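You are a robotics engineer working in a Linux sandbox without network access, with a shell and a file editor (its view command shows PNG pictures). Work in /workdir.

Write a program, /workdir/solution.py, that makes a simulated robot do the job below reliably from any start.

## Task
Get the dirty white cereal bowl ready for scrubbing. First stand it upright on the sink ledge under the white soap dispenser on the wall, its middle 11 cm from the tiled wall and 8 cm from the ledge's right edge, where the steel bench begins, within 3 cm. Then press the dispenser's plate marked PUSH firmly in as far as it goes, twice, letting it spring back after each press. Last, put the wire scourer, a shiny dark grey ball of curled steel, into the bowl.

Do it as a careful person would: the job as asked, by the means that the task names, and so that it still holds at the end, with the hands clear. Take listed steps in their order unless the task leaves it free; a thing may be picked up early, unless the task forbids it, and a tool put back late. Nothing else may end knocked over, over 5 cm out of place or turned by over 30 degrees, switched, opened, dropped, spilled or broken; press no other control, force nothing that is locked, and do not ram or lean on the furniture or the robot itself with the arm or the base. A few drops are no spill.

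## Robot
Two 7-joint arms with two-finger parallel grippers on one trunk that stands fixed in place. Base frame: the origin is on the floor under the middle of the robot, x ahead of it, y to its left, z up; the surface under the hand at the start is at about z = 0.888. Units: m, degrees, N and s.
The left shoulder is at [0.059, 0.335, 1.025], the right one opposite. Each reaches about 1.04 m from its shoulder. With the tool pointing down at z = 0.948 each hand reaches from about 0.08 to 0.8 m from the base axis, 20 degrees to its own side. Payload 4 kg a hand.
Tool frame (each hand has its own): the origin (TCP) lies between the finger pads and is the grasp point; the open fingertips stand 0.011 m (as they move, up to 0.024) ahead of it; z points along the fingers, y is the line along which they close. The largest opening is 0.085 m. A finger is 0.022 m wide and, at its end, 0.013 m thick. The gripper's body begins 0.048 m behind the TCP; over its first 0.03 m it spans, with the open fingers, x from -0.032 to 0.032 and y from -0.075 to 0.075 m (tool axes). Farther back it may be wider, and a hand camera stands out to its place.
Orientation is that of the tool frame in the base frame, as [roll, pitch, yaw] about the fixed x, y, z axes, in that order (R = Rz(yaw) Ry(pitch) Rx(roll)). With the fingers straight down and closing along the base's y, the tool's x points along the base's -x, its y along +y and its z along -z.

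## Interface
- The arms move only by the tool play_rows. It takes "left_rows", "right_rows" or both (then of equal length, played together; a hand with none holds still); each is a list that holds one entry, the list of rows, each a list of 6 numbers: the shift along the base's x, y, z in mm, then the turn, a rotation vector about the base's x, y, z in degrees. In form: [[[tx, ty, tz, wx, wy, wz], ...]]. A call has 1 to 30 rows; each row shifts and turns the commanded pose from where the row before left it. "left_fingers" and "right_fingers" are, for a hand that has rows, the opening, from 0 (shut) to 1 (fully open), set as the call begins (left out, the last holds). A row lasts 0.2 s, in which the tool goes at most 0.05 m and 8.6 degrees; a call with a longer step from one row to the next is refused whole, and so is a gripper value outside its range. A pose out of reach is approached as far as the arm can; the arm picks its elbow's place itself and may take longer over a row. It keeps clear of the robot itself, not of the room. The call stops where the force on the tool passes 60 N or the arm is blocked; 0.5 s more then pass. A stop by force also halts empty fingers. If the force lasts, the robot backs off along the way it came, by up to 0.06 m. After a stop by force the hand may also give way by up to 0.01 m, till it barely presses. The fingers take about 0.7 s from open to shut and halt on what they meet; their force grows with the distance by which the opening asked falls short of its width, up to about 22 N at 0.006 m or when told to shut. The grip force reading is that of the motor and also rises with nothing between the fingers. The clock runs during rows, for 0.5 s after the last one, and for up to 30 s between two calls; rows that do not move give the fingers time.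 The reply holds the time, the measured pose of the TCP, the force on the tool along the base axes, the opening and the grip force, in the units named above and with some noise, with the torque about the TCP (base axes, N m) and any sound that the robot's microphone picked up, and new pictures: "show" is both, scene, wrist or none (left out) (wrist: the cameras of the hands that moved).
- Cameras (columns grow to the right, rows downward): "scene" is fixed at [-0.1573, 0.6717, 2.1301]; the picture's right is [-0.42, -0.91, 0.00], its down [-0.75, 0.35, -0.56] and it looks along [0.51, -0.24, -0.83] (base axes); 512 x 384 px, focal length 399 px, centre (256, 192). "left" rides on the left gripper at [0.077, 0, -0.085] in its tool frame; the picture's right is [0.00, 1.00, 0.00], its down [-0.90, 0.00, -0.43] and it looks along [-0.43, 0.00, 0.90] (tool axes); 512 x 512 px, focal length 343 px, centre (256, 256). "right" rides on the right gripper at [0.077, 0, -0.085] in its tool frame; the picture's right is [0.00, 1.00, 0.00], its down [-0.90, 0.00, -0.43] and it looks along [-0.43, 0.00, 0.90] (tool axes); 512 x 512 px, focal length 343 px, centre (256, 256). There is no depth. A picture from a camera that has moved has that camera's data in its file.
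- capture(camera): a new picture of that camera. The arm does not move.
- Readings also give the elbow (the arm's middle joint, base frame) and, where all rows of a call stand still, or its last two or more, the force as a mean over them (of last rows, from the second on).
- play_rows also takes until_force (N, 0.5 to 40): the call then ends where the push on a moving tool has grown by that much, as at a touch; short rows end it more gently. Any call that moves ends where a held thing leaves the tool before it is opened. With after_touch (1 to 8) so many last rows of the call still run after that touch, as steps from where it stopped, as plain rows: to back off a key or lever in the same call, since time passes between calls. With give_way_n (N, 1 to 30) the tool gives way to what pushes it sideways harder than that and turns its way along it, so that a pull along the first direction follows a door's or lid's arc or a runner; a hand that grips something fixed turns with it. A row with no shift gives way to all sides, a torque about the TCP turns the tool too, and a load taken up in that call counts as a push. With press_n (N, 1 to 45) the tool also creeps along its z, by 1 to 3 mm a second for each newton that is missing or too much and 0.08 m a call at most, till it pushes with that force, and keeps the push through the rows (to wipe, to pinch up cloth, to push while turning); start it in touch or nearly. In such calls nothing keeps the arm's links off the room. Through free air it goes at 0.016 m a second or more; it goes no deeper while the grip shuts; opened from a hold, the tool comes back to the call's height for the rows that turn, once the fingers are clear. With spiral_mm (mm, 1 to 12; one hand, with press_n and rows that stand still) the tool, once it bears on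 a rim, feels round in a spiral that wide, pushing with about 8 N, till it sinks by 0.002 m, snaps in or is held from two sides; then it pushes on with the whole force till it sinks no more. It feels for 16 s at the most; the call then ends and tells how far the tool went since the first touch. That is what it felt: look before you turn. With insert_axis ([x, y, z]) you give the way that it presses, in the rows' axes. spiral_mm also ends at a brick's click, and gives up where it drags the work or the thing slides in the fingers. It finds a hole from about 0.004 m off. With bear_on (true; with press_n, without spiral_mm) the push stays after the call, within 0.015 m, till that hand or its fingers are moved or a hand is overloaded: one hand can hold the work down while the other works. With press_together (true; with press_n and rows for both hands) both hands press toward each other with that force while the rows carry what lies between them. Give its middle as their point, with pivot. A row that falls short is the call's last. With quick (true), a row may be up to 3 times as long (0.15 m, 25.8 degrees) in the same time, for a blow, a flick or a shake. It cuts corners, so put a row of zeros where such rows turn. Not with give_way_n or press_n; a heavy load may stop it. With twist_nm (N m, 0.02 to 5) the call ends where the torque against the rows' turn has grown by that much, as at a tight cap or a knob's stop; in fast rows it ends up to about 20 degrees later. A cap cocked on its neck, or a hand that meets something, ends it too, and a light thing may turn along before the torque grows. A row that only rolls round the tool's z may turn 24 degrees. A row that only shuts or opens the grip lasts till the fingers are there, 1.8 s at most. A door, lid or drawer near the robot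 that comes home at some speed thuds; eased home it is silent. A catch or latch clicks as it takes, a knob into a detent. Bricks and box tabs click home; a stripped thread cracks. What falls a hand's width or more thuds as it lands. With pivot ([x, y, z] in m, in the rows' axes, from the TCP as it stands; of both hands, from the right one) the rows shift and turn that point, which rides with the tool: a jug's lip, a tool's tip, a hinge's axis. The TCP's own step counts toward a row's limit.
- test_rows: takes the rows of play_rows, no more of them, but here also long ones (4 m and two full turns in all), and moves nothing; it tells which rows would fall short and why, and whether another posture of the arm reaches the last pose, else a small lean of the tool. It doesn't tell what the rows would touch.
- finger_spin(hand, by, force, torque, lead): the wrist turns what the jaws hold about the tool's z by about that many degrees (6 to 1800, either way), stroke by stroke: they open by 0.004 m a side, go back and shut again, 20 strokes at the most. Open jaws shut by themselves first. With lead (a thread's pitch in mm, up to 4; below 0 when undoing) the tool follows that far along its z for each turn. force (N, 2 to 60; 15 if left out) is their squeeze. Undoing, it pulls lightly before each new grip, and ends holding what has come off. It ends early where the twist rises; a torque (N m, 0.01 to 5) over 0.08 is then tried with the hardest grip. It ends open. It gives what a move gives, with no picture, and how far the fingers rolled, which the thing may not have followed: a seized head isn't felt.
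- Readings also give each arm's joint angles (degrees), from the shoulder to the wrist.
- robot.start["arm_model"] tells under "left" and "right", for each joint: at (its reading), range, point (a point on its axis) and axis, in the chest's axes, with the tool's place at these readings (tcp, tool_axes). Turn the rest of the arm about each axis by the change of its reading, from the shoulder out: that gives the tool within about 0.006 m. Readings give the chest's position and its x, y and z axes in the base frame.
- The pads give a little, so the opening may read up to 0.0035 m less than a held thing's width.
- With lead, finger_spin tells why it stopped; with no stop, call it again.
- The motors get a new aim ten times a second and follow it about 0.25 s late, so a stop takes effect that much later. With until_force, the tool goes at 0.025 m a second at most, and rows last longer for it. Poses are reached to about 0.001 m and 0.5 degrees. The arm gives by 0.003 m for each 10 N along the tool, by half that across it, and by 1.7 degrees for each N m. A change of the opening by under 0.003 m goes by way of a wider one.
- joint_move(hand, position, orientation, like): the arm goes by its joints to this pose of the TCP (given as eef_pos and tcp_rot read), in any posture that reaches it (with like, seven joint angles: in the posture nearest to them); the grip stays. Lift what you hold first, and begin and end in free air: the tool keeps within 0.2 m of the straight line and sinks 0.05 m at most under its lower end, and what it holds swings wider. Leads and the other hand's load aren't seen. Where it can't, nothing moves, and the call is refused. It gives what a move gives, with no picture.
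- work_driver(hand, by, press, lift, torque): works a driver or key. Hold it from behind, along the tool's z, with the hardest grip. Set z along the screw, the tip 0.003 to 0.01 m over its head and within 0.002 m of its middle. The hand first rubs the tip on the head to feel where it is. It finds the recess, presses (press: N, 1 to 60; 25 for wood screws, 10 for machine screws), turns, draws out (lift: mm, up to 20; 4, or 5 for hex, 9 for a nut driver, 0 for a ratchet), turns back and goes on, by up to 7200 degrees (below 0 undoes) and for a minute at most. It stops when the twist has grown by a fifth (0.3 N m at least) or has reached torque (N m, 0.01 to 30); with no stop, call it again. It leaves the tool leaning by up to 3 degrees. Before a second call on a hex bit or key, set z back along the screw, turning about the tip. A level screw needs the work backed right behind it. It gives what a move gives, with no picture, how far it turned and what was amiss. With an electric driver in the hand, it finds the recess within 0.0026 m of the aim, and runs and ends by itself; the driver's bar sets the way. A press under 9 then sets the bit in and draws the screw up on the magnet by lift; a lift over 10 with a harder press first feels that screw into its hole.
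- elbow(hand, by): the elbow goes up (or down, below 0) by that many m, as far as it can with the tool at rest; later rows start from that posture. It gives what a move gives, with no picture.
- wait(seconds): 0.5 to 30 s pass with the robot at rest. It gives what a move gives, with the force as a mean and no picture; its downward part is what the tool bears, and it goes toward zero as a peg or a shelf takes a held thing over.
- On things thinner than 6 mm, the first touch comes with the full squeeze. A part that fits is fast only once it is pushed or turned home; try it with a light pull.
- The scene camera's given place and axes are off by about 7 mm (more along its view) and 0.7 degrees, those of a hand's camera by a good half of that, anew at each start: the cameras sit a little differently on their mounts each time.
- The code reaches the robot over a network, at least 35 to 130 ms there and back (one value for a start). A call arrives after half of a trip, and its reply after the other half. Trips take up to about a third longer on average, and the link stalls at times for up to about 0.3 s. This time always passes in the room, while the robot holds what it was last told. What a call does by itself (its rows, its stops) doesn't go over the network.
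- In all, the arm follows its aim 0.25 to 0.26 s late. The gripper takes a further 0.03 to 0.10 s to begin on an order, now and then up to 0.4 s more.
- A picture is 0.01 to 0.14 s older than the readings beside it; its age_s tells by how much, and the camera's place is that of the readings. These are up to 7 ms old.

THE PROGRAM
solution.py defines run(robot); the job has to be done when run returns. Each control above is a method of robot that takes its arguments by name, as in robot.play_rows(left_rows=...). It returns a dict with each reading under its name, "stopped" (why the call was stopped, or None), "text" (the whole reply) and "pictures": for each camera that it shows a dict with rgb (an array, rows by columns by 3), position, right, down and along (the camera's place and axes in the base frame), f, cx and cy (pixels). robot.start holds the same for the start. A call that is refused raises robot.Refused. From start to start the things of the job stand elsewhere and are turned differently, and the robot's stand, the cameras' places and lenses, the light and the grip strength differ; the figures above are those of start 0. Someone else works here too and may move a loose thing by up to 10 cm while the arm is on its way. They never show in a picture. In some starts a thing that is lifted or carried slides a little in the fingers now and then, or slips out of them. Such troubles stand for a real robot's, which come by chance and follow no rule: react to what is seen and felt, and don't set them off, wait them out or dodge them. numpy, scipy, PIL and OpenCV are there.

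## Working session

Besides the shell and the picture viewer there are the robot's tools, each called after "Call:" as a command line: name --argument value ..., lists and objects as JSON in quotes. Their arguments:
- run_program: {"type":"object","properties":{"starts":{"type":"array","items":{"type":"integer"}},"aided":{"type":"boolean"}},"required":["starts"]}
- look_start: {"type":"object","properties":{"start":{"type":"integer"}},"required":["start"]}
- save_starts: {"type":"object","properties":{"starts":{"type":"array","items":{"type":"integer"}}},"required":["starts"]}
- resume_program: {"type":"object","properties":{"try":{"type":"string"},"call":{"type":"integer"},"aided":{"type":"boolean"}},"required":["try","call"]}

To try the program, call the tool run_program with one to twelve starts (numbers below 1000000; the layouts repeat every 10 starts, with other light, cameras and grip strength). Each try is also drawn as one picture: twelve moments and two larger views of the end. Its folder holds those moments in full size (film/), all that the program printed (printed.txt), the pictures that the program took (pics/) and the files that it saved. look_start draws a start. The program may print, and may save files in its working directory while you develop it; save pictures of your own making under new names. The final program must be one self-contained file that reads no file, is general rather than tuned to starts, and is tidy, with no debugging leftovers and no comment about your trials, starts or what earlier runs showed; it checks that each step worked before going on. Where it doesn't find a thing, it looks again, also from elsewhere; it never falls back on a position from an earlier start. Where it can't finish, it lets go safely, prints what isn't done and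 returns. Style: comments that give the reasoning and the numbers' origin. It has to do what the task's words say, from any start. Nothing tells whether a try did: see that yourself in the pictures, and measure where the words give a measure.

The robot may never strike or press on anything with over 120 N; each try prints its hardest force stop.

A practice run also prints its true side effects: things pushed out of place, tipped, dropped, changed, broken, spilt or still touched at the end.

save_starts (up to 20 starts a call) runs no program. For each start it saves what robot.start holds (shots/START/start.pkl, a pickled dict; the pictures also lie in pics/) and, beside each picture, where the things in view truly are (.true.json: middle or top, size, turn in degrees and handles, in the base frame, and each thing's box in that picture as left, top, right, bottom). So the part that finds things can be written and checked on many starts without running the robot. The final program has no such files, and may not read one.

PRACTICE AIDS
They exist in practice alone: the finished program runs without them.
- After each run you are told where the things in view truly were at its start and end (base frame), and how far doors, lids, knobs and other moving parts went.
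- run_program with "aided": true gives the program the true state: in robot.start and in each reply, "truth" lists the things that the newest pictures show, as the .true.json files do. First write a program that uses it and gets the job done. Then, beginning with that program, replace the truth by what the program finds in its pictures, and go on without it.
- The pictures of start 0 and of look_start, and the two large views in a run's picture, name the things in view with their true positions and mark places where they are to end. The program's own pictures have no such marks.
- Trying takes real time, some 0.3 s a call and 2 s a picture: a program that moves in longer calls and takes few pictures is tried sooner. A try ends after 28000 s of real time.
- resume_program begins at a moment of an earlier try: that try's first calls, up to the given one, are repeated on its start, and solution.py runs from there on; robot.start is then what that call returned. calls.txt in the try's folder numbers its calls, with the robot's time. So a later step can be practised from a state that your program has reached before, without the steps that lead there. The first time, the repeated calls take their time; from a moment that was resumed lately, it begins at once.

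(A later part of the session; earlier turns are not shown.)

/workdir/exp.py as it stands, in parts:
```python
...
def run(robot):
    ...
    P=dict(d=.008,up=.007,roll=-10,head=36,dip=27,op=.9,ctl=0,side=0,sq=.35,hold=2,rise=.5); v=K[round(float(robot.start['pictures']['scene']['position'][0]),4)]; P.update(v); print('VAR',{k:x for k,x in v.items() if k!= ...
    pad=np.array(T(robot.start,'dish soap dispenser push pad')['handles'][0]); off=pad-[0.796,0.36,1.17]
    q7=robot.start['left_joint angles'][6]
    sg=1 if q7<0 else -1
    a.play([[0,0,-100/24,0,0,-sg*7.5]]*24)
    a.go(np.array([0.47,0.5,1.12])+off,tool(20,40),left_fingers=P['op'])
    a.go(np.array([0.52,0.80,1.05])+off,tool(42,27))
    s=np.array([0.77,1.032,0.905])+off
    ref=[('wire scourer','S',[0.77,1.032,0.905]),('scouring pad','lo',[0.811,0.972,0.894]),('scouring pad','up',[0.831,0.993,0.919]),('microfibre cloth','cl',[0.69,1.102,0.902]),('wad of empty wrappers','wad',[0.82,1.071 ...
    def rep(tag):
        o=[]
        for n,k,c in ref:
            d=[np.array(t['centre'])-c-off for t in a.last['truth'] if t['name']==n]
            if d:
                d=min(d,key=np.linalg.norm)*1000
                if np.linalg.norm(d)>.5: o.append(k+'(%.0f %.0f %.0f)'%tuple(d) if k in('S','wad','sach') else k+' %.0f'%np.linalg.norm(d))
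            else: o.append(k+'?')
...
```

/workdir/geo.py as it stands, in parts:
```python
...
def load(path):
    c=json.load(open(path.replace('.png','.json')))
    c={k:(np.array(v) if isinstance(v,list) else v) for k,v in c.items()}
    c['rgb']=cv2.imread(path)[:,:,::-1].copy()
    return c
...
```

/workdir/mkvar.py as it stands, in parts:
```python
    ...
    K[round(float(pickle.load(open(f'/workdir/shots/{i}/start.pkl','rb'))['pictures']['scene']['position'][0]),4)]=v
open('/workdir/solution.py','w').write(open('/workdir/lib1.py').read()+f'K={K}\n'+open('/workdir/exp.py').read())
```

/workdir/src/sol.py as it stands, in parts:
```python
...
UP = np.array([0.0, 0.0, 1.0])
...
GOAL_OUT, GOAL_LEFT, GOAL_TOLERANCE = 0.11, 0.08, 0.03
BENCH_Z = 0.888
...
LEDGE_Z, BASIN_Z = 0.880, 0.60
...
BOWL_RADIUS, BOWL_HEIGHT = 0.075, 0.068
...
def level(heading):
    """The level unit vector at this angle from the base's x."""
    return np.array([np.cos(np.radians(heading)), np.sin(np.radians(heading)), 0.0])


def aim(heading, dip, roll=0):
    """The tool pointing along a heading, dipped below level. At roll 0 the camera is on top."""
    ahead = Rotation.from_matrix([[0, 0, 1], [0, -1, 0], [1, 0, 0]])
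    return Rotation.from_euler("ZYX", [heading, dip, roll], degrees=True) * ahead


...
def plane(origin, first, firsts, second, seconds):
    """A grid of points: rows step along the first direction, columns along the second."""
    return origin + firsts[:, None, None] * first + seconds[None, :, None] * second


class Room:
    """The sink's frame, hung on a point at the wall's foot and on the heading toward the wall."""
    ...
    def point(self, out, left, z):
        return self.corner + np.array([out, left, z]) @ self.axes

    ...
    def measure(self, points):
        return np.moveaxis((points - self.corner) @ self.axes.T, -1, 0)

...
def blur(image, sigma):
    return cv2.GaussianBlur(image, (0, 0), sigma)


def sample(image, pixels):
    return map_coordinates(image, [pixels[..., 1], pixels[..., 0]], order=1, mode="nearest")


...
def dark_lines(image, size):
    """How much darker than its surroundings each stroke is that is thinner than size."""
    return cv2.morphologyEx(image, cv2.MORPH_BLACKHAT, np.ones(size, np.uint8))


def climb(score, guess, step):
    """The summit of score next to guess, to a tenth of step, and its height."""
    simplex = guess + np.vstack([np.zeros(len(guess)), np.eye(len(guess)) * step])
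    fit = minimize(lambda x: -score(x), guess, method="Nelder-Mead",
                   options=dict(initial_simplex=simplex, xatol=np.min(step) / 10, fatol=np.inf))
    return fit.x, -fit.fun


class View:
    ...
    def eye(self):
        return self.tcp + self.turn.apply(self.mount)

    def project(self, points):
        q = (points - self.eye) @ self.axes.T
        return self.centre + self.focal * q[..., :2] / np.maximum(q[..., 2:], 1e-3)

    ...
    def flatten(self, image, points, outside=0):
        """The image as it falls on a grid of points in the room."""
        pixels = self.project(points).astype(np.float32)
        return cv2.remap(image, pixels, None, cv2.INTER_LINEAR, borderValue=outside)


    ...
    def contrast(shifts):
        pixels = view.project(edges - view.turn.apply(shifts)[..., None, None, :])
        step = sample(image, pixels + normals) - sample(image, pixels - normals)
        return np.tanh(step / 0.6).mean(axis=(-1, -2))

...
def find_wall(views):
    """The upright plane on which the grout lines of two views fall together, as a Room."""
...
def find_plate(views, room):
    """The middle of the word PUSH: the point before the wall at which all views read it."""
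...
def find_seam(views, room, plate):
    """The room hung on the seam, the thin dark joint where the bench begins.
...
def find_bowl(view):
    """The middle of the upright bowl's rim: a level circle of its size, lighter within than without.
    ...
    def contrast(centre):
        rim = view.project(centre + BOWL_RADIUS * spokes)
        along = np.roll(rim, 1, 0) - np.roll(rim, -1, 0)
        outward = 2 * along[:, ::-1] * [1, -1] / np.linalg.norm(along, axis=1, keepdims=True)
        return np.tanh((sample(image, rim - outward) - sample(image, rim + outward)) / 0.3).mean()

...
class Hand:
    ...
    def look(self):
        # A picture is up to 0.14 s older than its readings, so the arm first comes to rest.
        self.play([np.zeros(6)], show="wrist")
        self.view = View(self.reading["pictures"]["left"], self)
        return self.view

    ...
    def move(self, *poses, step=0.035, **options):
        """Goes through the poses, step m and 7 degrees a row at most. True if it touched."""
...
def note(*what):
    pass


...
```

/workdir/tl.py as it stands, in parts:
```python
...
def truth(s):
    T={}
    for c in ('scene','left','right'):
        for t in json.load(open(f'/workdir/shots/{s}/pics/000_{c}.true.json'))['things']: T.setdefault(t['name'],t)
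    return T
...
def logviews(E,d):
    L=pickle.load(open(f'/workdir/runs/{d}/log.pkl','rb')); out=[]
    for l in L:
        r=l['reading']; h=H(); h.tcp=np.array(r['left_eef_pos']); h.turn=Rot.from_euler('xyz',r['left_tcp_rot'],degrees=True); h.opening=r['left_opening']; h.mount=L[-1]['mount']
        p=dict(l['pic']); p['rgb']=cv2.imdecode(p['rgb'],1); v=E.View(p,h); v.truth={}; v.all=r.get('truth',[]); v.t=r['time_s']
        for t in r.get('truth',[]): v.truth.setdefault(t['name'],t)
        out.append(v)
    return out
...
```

View /workdir/tmp/m.png

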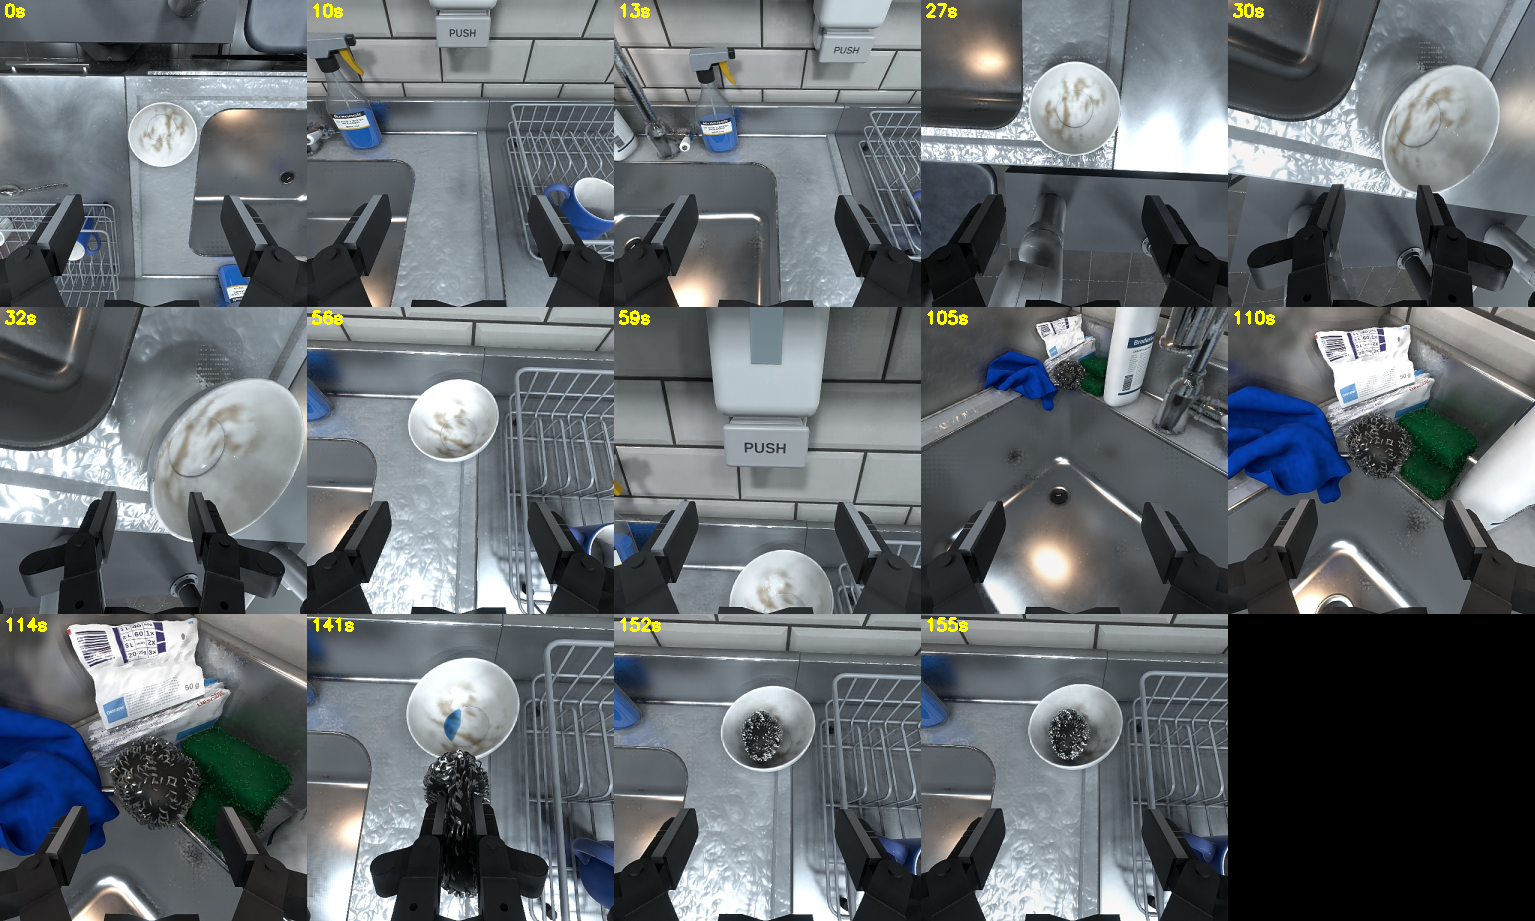

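```bash
cd /workdir && python3 - <<'E'
from tl import *
import sol as S
V=logviews(S,'010_start2'); pair=V[1:3]
lines=[S.blur(S.dark_lines(v.log,(11,11)),2.0) for v in pair]
mid=np.mean([v.eye[1] for v in pair]); ac,hs=np.arange(.3,-.3,-.001),np.arange(1.2,.96,-.001)
ims=[]
for x,yaw in((.95,0),(.9369,2.245)):
    P=S.plane(np.array([x,mid,0]),S.UP,hs,S.level(yaw+90),ac)
    a,b=[v.flatten(v.log,P) for v in pair]; f=lambda z:np.clip((z-3.5)*140,0,255)
    ims.append(np.dstack([f(a),f(b),f(b)]))
top=np.hstack(ims)
ims=[]
for v in V[:3]:
    P=S.plane(np.array([.95,.19,.888]),-S.level(0),np.arange(0,.6,.001),-S.level(90),np.arange(-.2,.2,.001))
    ims.append(np.dstack([f(v.flatten(v.log,P))]*3))
cv2.imwrite('tmp/m.png',np.vstack([top,np.hstack(ims)]).astype(np.uint8))
across, heights = np.arange(-0.3, 0.3, 0.003), np.arange(1.0, 1.14, 0.003)
def ag(wall):
    points = S.plane(np.array([wall[0], mid, 0]), S.level(wall[1] + 90), across, S.UP, heights)
    a, b = (view.flatten(image, points, np.nan) for view, image in zip(pair, lines)); both = np.isfinite(a + b)
    return np.corrcoef(a[both], b[both])[0, 1]
for yaw in(-2,0,2,4): print(yaw,[round(ag([x,yaw]),2) for x in np.arange(.925,.965,.005)])
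E
```

```text
-2 [np.float64(0.59), np.float64(0.62), np.float64(0.65), np.float64(0.67), np.float64(0.67), np.float64(0.66), np.float64(0.63), np.float64(0.58)]
0 [np.float64(0.62), np.float64(0.65), np.float64(0.68), np.float64(0.69), np.float64(0.69), np.float64(0.67), np.float64(0.62), np.float64(0.57)]
2 [np.float64(0.64), np.float64(0.67), np.float64(0.69), np.float64(0.69), np.float64(0.68), np.float64(0.65), np.float64(0.6), np.float64(0.55)]
4 [np.float64(0.66), np.float64(0.68), np.float64(0.69), np.float64(0.67), np.float64(0.65), np.float64(0.61), np.float64(0.56), np.float64(0.52)]
```

View /workdir/tmp/m.png

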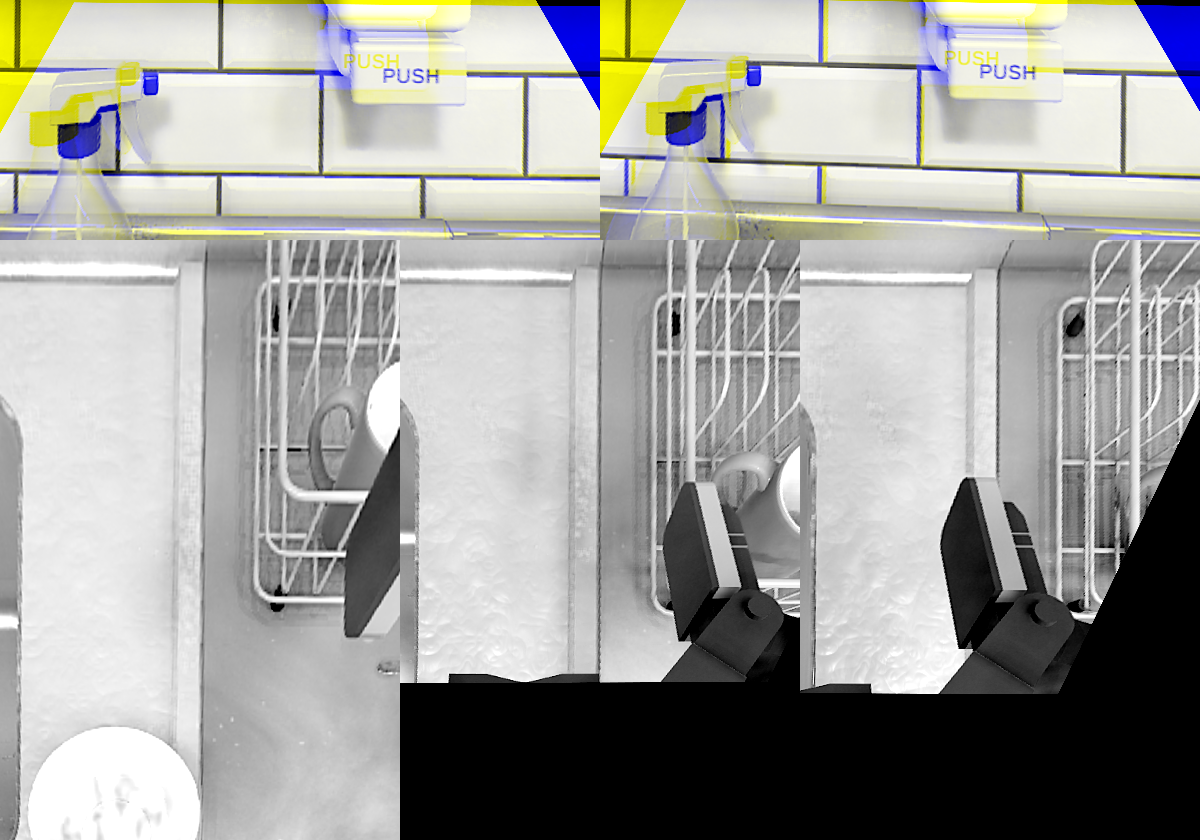

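```bash
cd /workdir && cat > ed.py <<'E'
class Ed:
    def __init__(s,f='/workdir/src/sol.py'): s.f=f; s.s=open(f).read()
    def rep(s,a,b):
        assert s.s.count(a)==1,(s.s.count(a),a); s.s=s.s.replace(a,b)
    def between(s,a,b,new):
        assert s.s.count(a)==1,(s.s.count(a),a)
        i=s.s.index(a); j=s.s.index(b,i); s.s=s.s[:i]+new+s.s[j:]
    def save(s):
        open(s.f,'w').write(s.s); open('/workdir/solution.py','w').write(open('/workdir/src/sol.py').read()+open('/workdir/src/dev.py').read())
E
python3 - <<'E'
from ed import Ed
e=Ed()
e.between('def find_wall','def find_plate','''def find_wall(views):
    """The tiled wall, as a Room hung on it, from two views side by side.

    Its heading is the one at which the grout lines between the courses run level, its distance the
    one at which the upright grout lines of both views fall together.
    """
    middle = np.mean([view.eye[1] for view in views])
    # The tiles are in plain view between the steel upstand (0.98) and the dispenser's foot (1.14).
    heights, across = np.arange(1.0, 1.14, 0.002), np.arange(-0.25, 0.25, 0.002)

    def grout(x, yaw, size):
        points = plane(np.array([x, middle, 0]), UP, heights, level(yaw + 90), across)
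        return [blur(np.minimum(dark_lines(view.flatten(view.log, points), size), 0.5), 1.0) for view in views]

    def levelness(yaw):
        return sum(lines.mean(axis=1).var() for lines in grout(0.9, yaw, (7, 1)))

    def agreement(x):
        a, b = grout(x, yaw, (1, 7))
        return np.sum(a * b) / (np.linalg.norm(a) * np.linalg.norm(b) + 1e-9)

    yaw = max(np.arange(-12, 12, 0.25), key=levelness)
    x = max(np.arange(0.75, 1.1, 0.001), key=agreement)
    note("wall", agreement(x), np.array([x, yaw]))
    return Room(np.array([x, middle, 0]), yaw) if agreement(x) > 0.4 else None


''')
e.between('''    lefts = room.measure(plate)[1]''','def find_bowl','''    lefts = room.measure(plate)[1] - GOAL_LEFT + np.arange(-GOAL_TOLERANCE, GOAL_TOLERANCE, 0.001)
    outs = np.arange(0.04, 0.4, 0.002) - GOAL_OUT

    def darkness(view, slant):
        points = plane(room.point(GOAL_OUT, 0, BENCH_Z), -level(room.yaw + slant), outs, room.axes[1], lefts)
        lines = dark_lines(blur(view.flatten(view.log, points), 1.0), (1, 7))
        return np.minimum(lines, 0.1).mean(axis=0)

    # The camera's own tilt slants the line a little in each view. Most views have to agree on it.
    best = [np.max([darkness(view, slant) for slant in np.arange(-3, 3.1, 0.25)], axis=0) for view in views]
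    score = np.median(blur(np.array(best), (2.0, 1e-3)), axis=0)
    seam = room.point(0, lefts[np.argmax(score)], 0)
    note("seam", score.max(), seam)
    return Room(seam, room.yaw) if score.max() > 0.02 else None


''')
e.rep("np.median(blur(np.array(best), (2.0, 1e-3)), axis=0)","np.median(gaussian_filter1d(best, 2.0), axis=0)")
e.rep("import map_coordinates","import gaussian_filter1d, map_coordinates")
e.between("            # The pair differs sideways","            self.views += pair",'''            pair = []
            for side in (-0.07, 0.07):
                # From here the picture spans the dispenser's foot, the tiles and the ledge.
                self.hand.move((np.array([0.52, y + side, 1.20]), aim(0, 23)))
                pair.append(self.hand.look())
''')
e.rep("find_seam(pair, wall, self.plate)","find_seam([self.views[0]] + pair, wall, self.plate)")
e.between("        hand.move((self.plate - 0.11 * ahead, turn))","        # The shut fingertips",'''        plate = self.plate
        hand.move((plate - 0.11 * ahead, turn), left_fingers=0)
''')
e.save()
E
python3 - <<'E'
from tl import *
import sol as S,time
S.note=lambda *a:print(*a)
for d in('010_start0','010_start2'):
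    V=logviews(S,d); pair=V[1:3]; t=time.time()
    w=S.find_wall(pair); p=S.find_plate(pair,w); r=S.find_seam(V[:3],w,p); print(r.point(.11,.08,0),time.time()-t)
E
```

```text
wall 0.81682926 [ 0.901 -0.75 ]
plate 0.927254 [0.7954 0.36   1.172 ]
seam 0.07852954 [0.9005 0.2876 0.    ]
[0.7915 0.369  0.    ] 9.999940872192383
wall 0.7330171 [ 0.948 -1.   ]
plate 0.9026459 [0.8448 0.2595 1.171 ]
seam 0.07557459 [0.9455 0.1857 0.    ]
[0.8369 0.2676 0.    ] 9.287535429000854
```

```bash
cd /workdir && python3 - <<'E'
from ed import Ed
e=Ed()
e.between('''    def contrast(centre):
        rim''','''    note("bowl"''','''    def contrast(centre):
        # Glare can be lighter than the bowl, so here a step either way counts, as far as it is
        # across the rim and not along it.
        rim = view.project(centre + BOWL_RADIUS * spokes)
        along = np.roll(rim, 1, 0) - np.roll(rim, -1, 0)
        along *= 2 / np.linalg.norm(along, axis=1, keepdims=True)
        across, along = (np.abs(sample(image, rim + step) - sample(image, rim - step))
                         for step in (along[:, ::-1] * [1, -1], along))
        return np.tanh((across - along) / 0.15).mean()

    centre, score = climb(contrast, points[np.unravel_index(np.argmax(votes), votes.shape)], cell)
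''')
e.save()
E
python3 - <<'E'
from tl import *
import sol as S,time
N=[]
S.note=lambda *a:N.append(a)
for d in('010_start0','010_start2'):
    V=logviews(S,d)
    for v in V:
        S.find_bowl(v); _,sc,c=N[-1]; t=v.truth.get('cereal bowl')
        print('%.0fs %.2f'%(v.t,sc),((c-t['centre']-[0,0,.034])*1000).round() if t else c,end=' | ')
    print()
E
```

```text
0s 0.96 [ 0. -1.  3.] | 10s 0.35 [ 349. -354.    1.] | 13s 0.40 [ 348. -231.    7.] | 26s 0.95 [ 2.  0. -6.] | 30s 0.72 [ 0. -1. -1.] | 32s 0.69 [ 0. -1. -2.] | 54s 0.99 [-1.  1. -2.] | 59s 0.55 [2. 2. 1.] | 106s 0.23 [-22. 475.  -1.] | 112s 0.17 [ 15. 503.  -1.] | 115s 0.00 [ -44. -640.   -0.] | 144s 0.87 [ 0. -1. -1.] | 156s 0.99 [-1.  0. -2.] | 160s 0.99 [-1.  1. -2.] | 
0s 0.98 [-0.  1.  1.] | 10s 0.38 [482. 277.   0.] | 13s 0.19 [647. 449.   0.] | 27s 0.77 [-2.  1. -6.] | 30s 0.72 [-1. -1. -1.] | 32s 0.69 [-1. -1. -0.] | 56s 0.79 [  4.   3. -10.] | 59s 0.51 [ 5.  1. -9.] | 105s 0.32 [-13. 499. -14.] | 110s 0.22 [ 26. 542.  -7.] | 114s 0.00 [  26. -532.   -6.] | 141s 0.68 [ 4.  2. -9.] | 152s 0.81 [  6.   2. -11.] | 155s 0.73 [ 2. -0. -5.] | 
```

```bash
cd /workdir && python3 - <<'E'
from ed import Ed
e=Ed()
e.rep("return centre if score > 0.5 and","return centre if score > 0.55 and")
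e.rep("                self.goal = self.room.point(GOAL_OUT, GOAL_LEFT, LEDGE_Z + BOWL_HEIGHT)","                # The extra 4 mm keep the bowl's foot well off the sink's raised edge at the seam.\n                self.goal = self.room.point(GOAL_OUT, GOAL_LEFT + 0.004, LEDGE_Z + BOWL_HEIGHT)")
e.save()
E
cat > rep.py <<'E'
import sys,glob,pickle,numpy as np,re
# summary of dev runs: rep.py 011 [v]
REF=[('scouring pad','lo',[0.811,0.972,0.894]),('scouring pad','up',[0.831,0.993,0.919]),('microfibre cloth','cl',[0.69,1.102,0.902]),('wad of empty wrappers','wad',[0.82,1.071,0.912]),('empty descaler sachet','sach',[0.814,1.101,0.962]),('cream cleaner bottle','bot',[0.811,0.904,1.028])]
for d in sorted(glob.glob(f'runs/{sys.argv[1]}_start*'),key=lambda x:int(x.split('start')[1])):
    N=open(d+'/notes.txt').read().strip().split('\n'); L=pickle.load(open(d+'/log.pkl','rb'))
    print(d[5:],'|',open(d+'/printed.txt').read().strip().replace('\n',' ')[:400])
    if len(sys.argv)>2: print('   ','; '.join(re.sub(r'^\d+s ','',n).replace(', ',',') for n in N))
E
```

```text
(no output)
```

Call:
run_program --starts '[21,23,24,25,26,27,28,29]' --aided true

```text
start 21: the program ran to its end; ended at 150 s after 72 calls; force stops 0; side effects: none; picture: runs/011_start21/film.png
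truly, at the start (base frame, m): cereal bowl middle [0.348, 0.353, 0.914], turned -178.0 degrees; sink ledge top [0.54, 0.345, 0.88], turned -90.0 degrees; dish soap dispenser push pad middle [0.802, 0.31, 1.172], slid to -0.0 (shut 0.0, open 0.012); wire scourer middle [0.77, 0.982, 0.905]; dish brush middle [0.528, -0.38, 0.908], turned 86.0 degrees; teaspoon middle [0.48, -0.485, 0.895], turned -88.0 degrees; ramekin middle [0.595, -0.15, 0.935], turned -90.0 degrees; spoon middle [0.48, -0.03, 0.897], turned -86.0 degrees; sponge middle [0.69, -0.3, 0.904]
truly, at the end (base frame, m): cereal bowl middle [0.79, 0.322, 0.914], turned -128.0 degrees; sink ledge top [0.54, 0.345, 0.88], turned -90.0 degrees; dish soap dispenser push pad middle [0.802, 0.31, 1.172], slid to -0.0 (shut 0.0, open 0.012); wire scourer middle [0.786, 0.325, 0.915]; dish brush middle [0.528, -0.38, 0.908], turned 86.0 degrees; teaspoon middle [0.48, -0.485, 0.895], turned -88.0 degrees; mug middle [0.595, 0.11, 0.959], turned 60.0 degrees; ramekin middle [0.595, -0.15, 0.935], turned -90.0 degrees; spray trigger middle [0.834, 0.533, 1.112], turned to -0.0 degrees (shut 0.0, open 20.0); spray head middle [0.83, 0.557, 1.023], turned -80.0 degrees; spoon middle [0.48, -0.03, 0.897], turned -86.0 degrees; sponge middle [0.69, -0.3, 0.904]; tap lever middle [0.75, 0.638, 0.979], turned to 0.0 degrees (shut 0.0, open 38.0); spray bottle middle [0.826, 0.578, 0.998], turned -80.0 degrees; dish rack middle [0.675, -0.01, 0.951], turned -90.0 degrees; tap spout middle [0.729, 0.72, 1.199], turned to 0.0 degrees (shut -55.0, open 55.0)
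truly, parts that move: dish soap dispenser push pad slides from 0 (shut) to 12 (open) mm: -0 at the start, -0 to 12 on the way, -0 at the end; spray trigger turns from 0 (shut) to 20 (open) degrees: -0 at the start, -0 to -0 on the way, -0 at the end; tap spout turns from -55 (shut) to 55 (open) degrees: 0 at the start, 0 to 0 on the way, 0 at the end; tap lever turns from 0 (shut) to 38 (open) degrees: 0 at the start, 0 to 0 on the way, 0 at the end; tap heat knob turns from 0 (shut) to 60 (open) degrees: -0 at the start, -0 to -0 on the way, -0 at the end; cream cleaner flip lid turns from 0 (shut) to 165 (open) degrees: 150 at the start, 150 to 150 on the way, 150 at the end
Done.
cpu 23 sim 149.7

start 23: the program ran to its end; ended at 184 s after 93 calls; force stops 0; side effects: none; picture: runs/011_start23/film.png
truly, at the start (base frame, m): cereal bowl middle [0.356, 0.345, 0.914], turned -90.0 degrees; sink ledge top [0.54, 0.345, 0.88], turned -90.0 degrees; dish soap dispenser push pad middle [0.802, 0.31, 1.172], slid to -0.0 (shut 0.0, open 0.012); wire scourer middle [0.77, 0.982, 0.905]; dish brush middle [0.528, -0.38, 0.908], turned 86.0 degrees; teaspoon middle [0.48, -0.485, 0.895], turned -88.0 degrees; ramekin middle [0.595, -0.15, 0.935], turned -90.0 degrees; spoon middle [0.48, -0.03, 0.897], turned -86.0 degrees; sponge middle [0.69, -0.3, 0.904]
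truly, at the end (base frame, m): cereal bowl middle [0.791, 0.326, 0.914], turned -41.0 degrees; sink ledge top [0.54, 0.345, 0.88], turned -90.0 degrees; dish soap dispenser push pad middle [0.802, 0.31, 1.172], slid to -0.0 (shut 0.0, open 0.012); wire scourer middle [0.787, 0.329, 0.915]; dish brush middle [0.528, -0.38, 0.908], turned 86.0 degrees; teaspoon middle [0.48, -0.485, 0.895], turned -88.0 degrees; mug middle [0.595, 0.11, 0.959], turned 60.0 degrees; spray trigger middle [0.834, 0.533, 1.112], turned to -0.0 degrees (shut 0.0, open 20.0); ramekin middle [0.595, -0.15, 0.935], turned -90.0 degrees; spray head middle [0.83, 0.557, 1.023], turned -80.0 degrees; spoon middle [0.48, -0.03, 0.897], turned -86.0 degrees; sponge middle [0.69, -0.3, 0.904]; tap lever middle [0.75, 0.638, 0.979], turned to 0.0 degrees (shut 0.0, open 38.0); spray bottle middle [0.826, 0.578, 0.998], turned -80.0 degrees; tap spout middle [0.729, 0.72, 1.199], turned to 0.0 degrees (shut -55.0, open 55.0); dish rack middle [0.675, -0.01, 0.951], turned -90.0 degrees
truly, parts that move: dish soap dispenser push pad slides from 0 (shut) to 12 (open) mm: -0 at the start, -0 to 12 on the way, -0 at the end; spray trigger turns from 0 (shut) to 20 (open) degrees: -0 at the start, -0 to -0 on the way, -0 at the end; tap spout turns from -55 (shut) to 55 (open) degrees: 0 at the start, 0 to 0 on the way, 0 at the end; tap lever turns from 0 (shut) to 38 (open) degrees: 0 at the start, 0 to 0 on the way, 0 at the end; tap heat knob turns from 0 (shut) to 60 (open) degrees: -0 at the start, -0 to -0 on the way, -0 at the end; cream cleaner flip lid turns from 0 (shut) to 165 (open) degrees: 150 at the start, 150 to 150 on the way, 150 at the end
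Hitch: the bowl is no longer where it was.
Hitch: the bowl is no longer where it was.
Hitch: the bowl is no longer where it was.
Done.
cpu 25 sim 184.4

start 24: the program ran to its end; ended at 75 s after 44 calls; force stops 0; side effects: none; picture: runs/011_start24/film.png
truly, at the start (base frame, m): cereal bowl middle [0.371, 0.345, 0.914], turned -90.0 degrees; sink ledge top [0.54, 0.345, 0.88], turned -90.0 degrees; dish soap dispenser push pad middle [0.802, 0.31, 1.172], slid to -0.0 (shut 0.0, open 0.012); wire scourer middle [0.77, 0.982, 0.905]; dish brush middle [0.528, -0.38, 0.908], turned 86.0 degrees; teaspoon middle [0.48, -0.485, 0.895], turned -88.0 degrees; ramekin middle [0.595, -0.15, 0.935], turned -90.0 degrees; spoon middle [0.48, -0.03, 0.897], turned -86.0 degrees; sponge middle [0.69, -0.3, 0.904]
truly, at the end (base frame, m): cereal bowl middle [0.371, 0.345, 0.914], turned -90.0 degrees; sink ledge top [0.54, 0.345, 0.88], turned -90.0 degrees; dish soap dispenser push pad middle [0.802, 0.31, 1.172], slid to -0.0 (shut 0.0, open 0.012); wire scourer middle [0.77, 0.982, 0.905]; dish brush middle [0.528, -0.38, 0.908], turned 86.0 degrees; teaspoon middle [0.48, -0.485, 0.895], turned -88.0 degrees; ramekin middle [0.595, -0.15, 0.935], turned -90.0 degrees; spoon middle [0.48, -0.03, 0.897], turned -86.0 degrees; sponge middle [0.69, -0.3, 0.904]; mug middle [0.595, 0.11, 0.959], turned 60.0 degrees
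truly, parts that move: dish soap dispenser push pad slides from 0 (shut) to 12 (open) mm: -0 at the start, -0 to -0 on the way, -0 at the end; spray trigger turns from 0 (shut) to 20 (open) degrees: -0 at the start, -0 to -0 on the way, -0 at the end; tap spout turns from -55 (shut) to 55 (open) degrees: 0 at the start, 0 to 0 on the way, 0 at the end; tap lever turns from 0 (shut) to 38 (open) degrees: 0 at the start, 0 to 0 on the way, 0 at the end
Hitch: the bowl is no longer where it was.
Hitch: the bowl is no longer where it was.
Hitch: the bowl is no longer where it was.
Hitch: the bowl is no longer where it was.
Hitch: the bowl is no longer where it was.
Hitch: the bowl is no longer where it was.
Not done: the bowl is no longer where it was
cpu 16 sim 74.8

start 25: the program ran to its end; ended at 178 s after 93 calls; force stops 0; side effects: none; picture: runs/011_start25/film.png
truly, at the start (base frame, m): cereal bowl middle [0.4, 0.345, 0.914], turned -90.0 degrees; sink ledge top [0.59, 0.345, 0.88], turned -90.0 degrees; dish soap dispenser push pad middle [0.852, 0.31, 1.172], slid to -0.0 (shut 0.0, open 0.012); wire scourer middle [0.82, 0.982, 0.905]; dish brush middle [0.578, -0.38, 0.908], turned 86.0 degrees; teaspoon middle [0.53, -0.485, 0.895], turned -88.0 degrees; ramekin middle [0.645, -0.15, 0.935], turned -90.0 degrees; spoon middle [0.53, -0.03, 0.897], turned -86.0 degrees; sponge middle [0.74, -0.3, 0.904]
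truly, at the end (base frame, m): cereal bowl middle [0.845, 0.322, 0.914], turned -50.0 degrees; sink ledge top [0.59, 0.345, 0.88], turned -90.0 degrees; dish soap dispenser push pad middle [0.852, 0.31, 1.172], slid to -0.0 (shut 0.0, open 0.012); wire scourer middle [0.842, 0.326, 0.915]; dish brush middle [0.578, -0.38, 0.908], turned 86.0 degrees; mug middle [0.645, 0.11, 0.959], turned 60.0 degrees; teaspoon middle [0.53, -0.485, 0.895], turned -88.0 degrees; spray trigger middle [0.884, 0.533, 1.112], turned to -0.0 degrees (shut 0.0, open 20.0); spray head middle [0.88, 0.557, 1.023], turned -80.0 degrees; ramekin middle [0.645, -0.15, 0.935], turned -90.0 degrees; spoon middle [0.53, -0.03, 0.897], turned -86.0 degrees; tap lever middle [0.8, 0.638, 0.979], turned to 0.0 degrees (shut 0.0, open 38.0); spray bottle middle [0.876, 0.578, 0.998], turned -80.0 degrees; tap spout middle [0.779, 0.72, 1.199], turned to 0.0 degrees (shut -55.0, open 55.0); sponge middle [0.74, -0.3, 0.904]; dish rack middle [0.725, -0.01, 0.951], turned -90.0 degrees
truly, parts that move: dish soap dispenser push pad slides from 0 (shut) to 12 (open) mm: -0 at the start, -0 to 12 on the way, -0 at the end; spray trigger turns from 0 (shut) to 20 (open) degrees: -0 at the start, -0 to -0 on the way, -0 at the end; tap spout turns from -55 (shut) to 55 (open) degrees: 0 at the start, 0 to 0 on the way, 0 at the end; tap lever turns from 0 (shut) to 38 (open) degrees: 0 at the start, 0 to 0 on the way, 0 at the end; tap heat knob turns from 0 (shut) to 60 (open) degrees: -0 at the start, -0 to -0 on the way, -0 at the end; cream cleaner flip lid turns from 0 (shut) to 165 (open) degrees: 150 at the start, 150 to 150 on the way, 150 at the end
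Hitch: the bowl is no longer where it was.
Hitch: the bowl is no longer where it was.
Hitch: the bowl is no longer where it was.
Done.
cpu 24 sim 178.3

start 26: the program ran to its end; ended at 155 s after 79 calls; force stops 0; side effects: blue cloth was pushed out of place; picture: runs/011_start26/film.png
truly, at the start (base frame, m): cereal bowl middle [0.437, 0.345, 0.914], turned 178.0 degrees; dish soap dispenser push pad middle [0.802, 0.31, 1.172], slid to -0.0 (shut 0.0, open 0.012); wire scourer middle [0.77, 0.982, 0.905]; dish brush middle [0.528, -0.38, 0.908], turned 86.0 degrees; teaspoon middle [0.48, -0.485, 0.895], turned -88.0 degrees; ramekin middle [0.595, -0.15, 0.935], turned -90.0 degrees; spoon middle [0.48, -0.03, 0.897], turned -86.0 degrees; sponge middle [0.69, -0.3, 0.904]
truly, at the end (base frame, m): cereal bowl middle [0.793, 0.322, 0.914], turned -153.0 degrees; sink ledge top [0.54, 0.345, 0.88], turned -90.0 degrees; dish soap dispenser push pad middle [0.802, 0.31, 1.172], slid to -0.0 (shut 0.0, open 0.012); wire scourer middle [0.79, 0.326, 0.915]; dish brush middle [0.528, -0.38, 0.908], turned 86.0 degrees; teaspoon middle [0.48, -0.485, 0.895], turned -88.0 degrees; mug middle [0.595, 0.11, 0.959], turned 60.0 degrees; ramekin middle [0.595, -0.15, 0.935], turned -90.0 degrees; spray trigger middle [0.834, 0.533, 1.112], turned to -0.0 degrees (shut 0.0, open 20.0); spray head middle [0.83, 0.557, 1.023], turned -80.0 degrees; spoon middle [0.48, -0.03, 0.897], turned -86.0 degrees; sponge middle [0.69, -0.3, 0.904]; tap lever middle [0.75, 0.638, 0.979], turned to 0.0 degrees (shut 0.0, open 38.0); spray bottle middle [0.826, 0.578, 0.998], turned -80.0 degrees; dish rack middle [0.675, -0.01, 0.951], turned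 -90.0 degrees; tap spout middle [0.729, 0.72, 1.199], turned to 0.0 degrees (shut -55.0, open 55.0)
truly, parts that move: dish soap dispenser push pad slides from 0 (shut) to 12 (open) mm: -0 at the start, -0 to 12 on the way, -0 at the end; spray trigger turns from 0 (shut) to 20 (open) degrees: -0 at the start, -0 to -0 on the way, -0 at the end; tap spout turns from -55 (shut) to 55 (open) degrees: 0 at the start, 0 to 0 on the way, 0 at the end; tap lever turns from 0 (shut) to 38 (open) degrees: 0 at the start, 0 to 0 on the way, 0 at the end; tap heat knob turns from 0 (shut) to 60 (open) degrees: -0 at the start, -0 to -0 on the way, -0 at the end; cream cleaner flip lid turns from 0 (shut) to 165 (open) degrees: 150 at the start, 150 to 150 on the way, 150 at the end
Hitch: the bowl is no longer where it was.
Done.
cpu 22 sim 154.7

start 27: the program ran to its end; ended at 160 s after 79 calls; force stops 0; side effects: blue cloth was pushed out of place; picture: runs/011_start27/film.png
truly, at the start (base frame, m): cereal bowl middle [0.545, 0.345, 0.914], turned -90.0 degrees; sink ledge top [0.54, 0.345, 0.88], turned -90.0 degrees; dish soap dispenser push pad middle [0.802, 0.31, 1.172], slid to -0.0 (shut 0.0, open 0.012); wire scourer middle [0.77, 0.982, 0.905]; dish brush middle [0.528, -0.38, 0.908], turned 86.0 degrees; teaspoon middle [0.48, -0.485, 0.895], turned -88.0 degrees; ramekin middle [0.595, -0.15, 0.935], turned -90.0 degrees; spoon middle [0.48, -0.03, 0.897], turned -86.0 degrees; sponge middle [0.69, -0.3, 0.904]
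truly, at the end (base frame, m): cereal bowl middle [0.793, 0.321, 0.914], turned -90.0 degrees; sink ledge top [0.54, 0.345, 0.88], turned -90.0 degrees; dish soap dispenser push pad middle [0.802, 0.31, 1.172], slid to -0.0 (shut 0.0, open 0.012); wire scourer middle [0.791, 0.327, 0.915]; dish brush middle [0.528, -0.38, 0.908], turned 86.0 degrees; teaspoon middle [0.48, -0.485, 0.895], turned -88.0 degrees; mug middle [0.595, 0.11, 0.959], turned 60.0 degrees; ramekin middle [0.595, -0.15, 0.935], turned -90.0 degrees; spray trigger middle [0.834, 0.533, 1.112], turned to -0.0 degrees (shut 0.0, open 20.0); spray head middle [0.83, 0.557, 1.023], turned -80.0 degrees; spoon middle [0.48, -0.03, 0.897], turned -86.0 degrees; sponge middle [0.69, -0.3, 0.904]; tap lever middle [0.75, 0.638, 0.979], turned to 0.0 degrees (shut 0.0, open 38.0); spray bottle middle [0.826, 0.578, 0.998], turned -80.0 degrees; tap spout middle [0.729, 0.72, 1.199], turned to 0.0 degrees (shut -55.0, open 55.0); dish rack middle [0.675, -0.01, 0.951], turned -90.0 degrees
truly, parts that move: dish soap dispenser push pad slides from 0 (shut) to 12 (open) mm: -0 at the start, -0 to 12 on the way, -0 at the end; spray trigger turns from 0 (shut) to 20 (open) degrees: -0 at the start, -0 to -0 on the way, -0 at the end; tap spout turns from -55 (shut) to 55 (open) degrees: 0 at the start, 0 to 0 on the way, 0 at the end; tap lever turns from 0 (shut) to 38 (open) degrees: 0 at the start, 0 to 0 on the way, 0 at the end; tap heat knob turns from 0 (shut) to 60 (open) degrees: -0 at the start, -0 to -0 on the way, -0 at the end; cream cleaner flip lid turns from 0 (shut) to 165 (open) degrees: 150 at the start, 150 to 150 on the way, 150 at the end
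Hitch: the bowl is no longer where it was.
Done.
cpu 22 sim 160.3

start 28: the program ran to its end; ended at 160 s after 79 calls; force stops 0; side effects: none; picture: runs/011_start28/film.png
truly, at the start (base frame, m): cereal bowl middle [0.718, 0.325, 0.914], turned 0.0 degrees; sink ledge top [0.54, 0.345, 0.88], turned -90.0 degrees; dish soap dispenser push pad middle [0.802, 0.31, 1.172], slid to -0.0 (shut 0.0, open 0.012); wire scourer middle [0.77, 0.982, 0.905]; dish brush middle [0.528, -0.38, 0.908], turned 86.0 degrees; teaspoon middle [0.48, -0.485, 0.895], turned -88.0 degrees; ramekin middle [0.595, -0.15, 0.935], turned -90.0 degrees; spoon middle [0.48, -0.03, 0.897], turned -86.0 degrees; sponge middle [0.69, -0.3, 0.904]
truly, at the end (base frame, m): cereal bowl middle [0.795, 0.321, 0.914], turned 1.0 degrees; sink ledge top [0.54, 0.345, 0.88], turned -90.0 degrees; dish soap dispenser push pad middle [0.802, 0.31, 1.172], slid to -0.0 (shut 0.0, open 0.012); wire scourer middle [0.791, 0.326, 0.915]; dish brush middle [0.528, -0.38, 0.908], turned 86.0 degrees; teaspoon middle [0.48, -0.485, 0.895], turned -88.0 degrees; mug middle [0.595, 0.11, 0.959], turned 60.0 degrees; ramekin middle [0.595, -0.15, 0.935], turned -90.0 degrees; spray trigger middle [0.834, 0.533, 1.112], turned to -0.0 degrees (shut 0.0, open 20.0); spray head middle [0.83, 0.557, 1.023], turned -80.0 degrees; spoon middle [0.48, -0.03, 0.897], turned -86.0 degrees; sponge middle [0.69, -0.3, 0.904]; tap lever middle [0.75, 0.638, 0.979], turned to 0.0 degrees (shut 0.0, open 38.0); spray bottle middle [0.826, 0.578, 0.998], turned -80.0 degrees; tap spout middle [0.729, 0.72, 1.199], turned to 0.0 degrees (shut -55.0, open 55.0); dish rack middle [0.675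, -0.01, 0.951], turned -90.0 degrees
truly, parts that move: dish soap dispenser push pad slides from 0 (shut) to 12 (open) mm: -0 at the start, -0 to 12 on the way, -0 at the end; spray trigger turns from 0 (shut) to 20 (open) degrees: -0 at the start, -0 to -0 on the way, -0 at the end; tap spout turns from -55 (shut) to 55 (open) degrees: 0 at the start, 0 to 0 on the way, 0 at the end; tap lever turns from 0 (shut) to 38 (open) degrees: 0 at the start, 0 to 0 on the way, 0 at the end; tap heat knob turns from 0 (shut) to 60 (open) degrees: -0 at the start, -0 to -0 on the way, -0 at the end; cream cleaner flip lid turns from 0 (shut) to 165 (open) degrees: 150 at the start, 150 to 150 on the way, 150 at the end
Hitch: the bowl is no longer where it was.
Done.
cpu 23 sim 159.8

start 29: the program ran to its end; ended at 164 s after 79 calls; force stops 0; side effects: none; picture: runs/011_start29/film.png
truly, at the start (base frame, m): cereal bowl middle [0.619, 0.345, 0.914], turned -90.0 degrees; sink ledge top [0.54, 0.345, 0.88], turned -90.0 degrees; dish soap dispenser push pad middle [0.802, 0.31, 1.172], slid to -0.0 (shut 0.0, open 0.012); wire scourer middle [0.77, 0.982, 0.905]; dish brush middle [0.528, -0.38, 0.908], turned 86.0 degrees; teaspoon middle [0.48, -0.485, 0.895], turned -88.0 degrees; ramekin middle [0.595, -0.15, 0.935], turned -90.0 degrees; spoon middle [0.48, -0.03, 0.897], turned -86.0 degrees; sponge middle [0.69, -0.3, 0.904]
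truly, at the end (base frame, m): cereal bowl middle [0.792, 0.322, 0.914], turned -91.0 degrees; sink ledge top [0.54, 0.345, 0.88], turned -90.0 degrees; dish soap dispenser push pad middle [0.802, 0.31, 1.172], slid to -0.0 (shut 0.0, open 0.012); wire scourer middle [0.79, 0.327, 0.915]; dish brush middle [0.528, -0.38, 0.908], turned 86.0 degrees; teaspoon middle [0.48, -0.485, 0.895], turned -88.0 degrees; mug middle [0.595, 0.11, 0.959], turned 60.0 degrees; ramekin middle [0.595, -0.15, 0.935], turned -90.0 degrees; spray trigger middle [0.834, 0.533, 1.112], turned to -0.0 degrees (shut 0.0, open 20.0); spray head middle [0.83, 0.557, 1.023], turned -80.0 degrees; spoon middle [0.48, -0.03, 0.897], turned -86.0 degrees; sponge middle [0.69, -0.3, 0.904]; tap lever middle [0.75, 0.638, 0.979], turned to 0.0 degrees (shut 0.0, open 38.0); spray bottle middle [0.826, 0.578, 0.998], turned -80.0 degrees; tap spout middle [0.729, 0.72, 1.199], turned to 0.0 degrees (shut -55.0, open 55.0); dish rack middle [0.675, -0.01, 0.951], turned -90.0 degrees
truly, parts that move: dish soap dispenser push pad slides from 0 (shut) to 12 (open) mm: -0 at the start, -0 to 12 on the way, -0 at the end; spray trigger turns from 0 (shut) to 20 (open) degrees: -0 at the start, -0 to -0 on the way, -0 at the end; tap spout turns from -55 (shut) to 55 (open) degrees: 0 at the start, 0 to 0 on the way, 0 at the end; tap lever turns from 0 (shut) to 38 (open) degrees: 0 at the start, 0 to 0 on the way, 0 at the end; tap heat knob turns from 0 (shut) to 60 (open) degrees: -0 at the start, -0 to -0 on the way, -0 at the end; cream cleaner flip lid turns from 0 (shut) to 165 (open) degrees: 150 at the start, 150 to 150 on the way, 150 at the end
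Hitch: the bowl is no longer where it was.
Done.
cpu 25 sim 163.5
```

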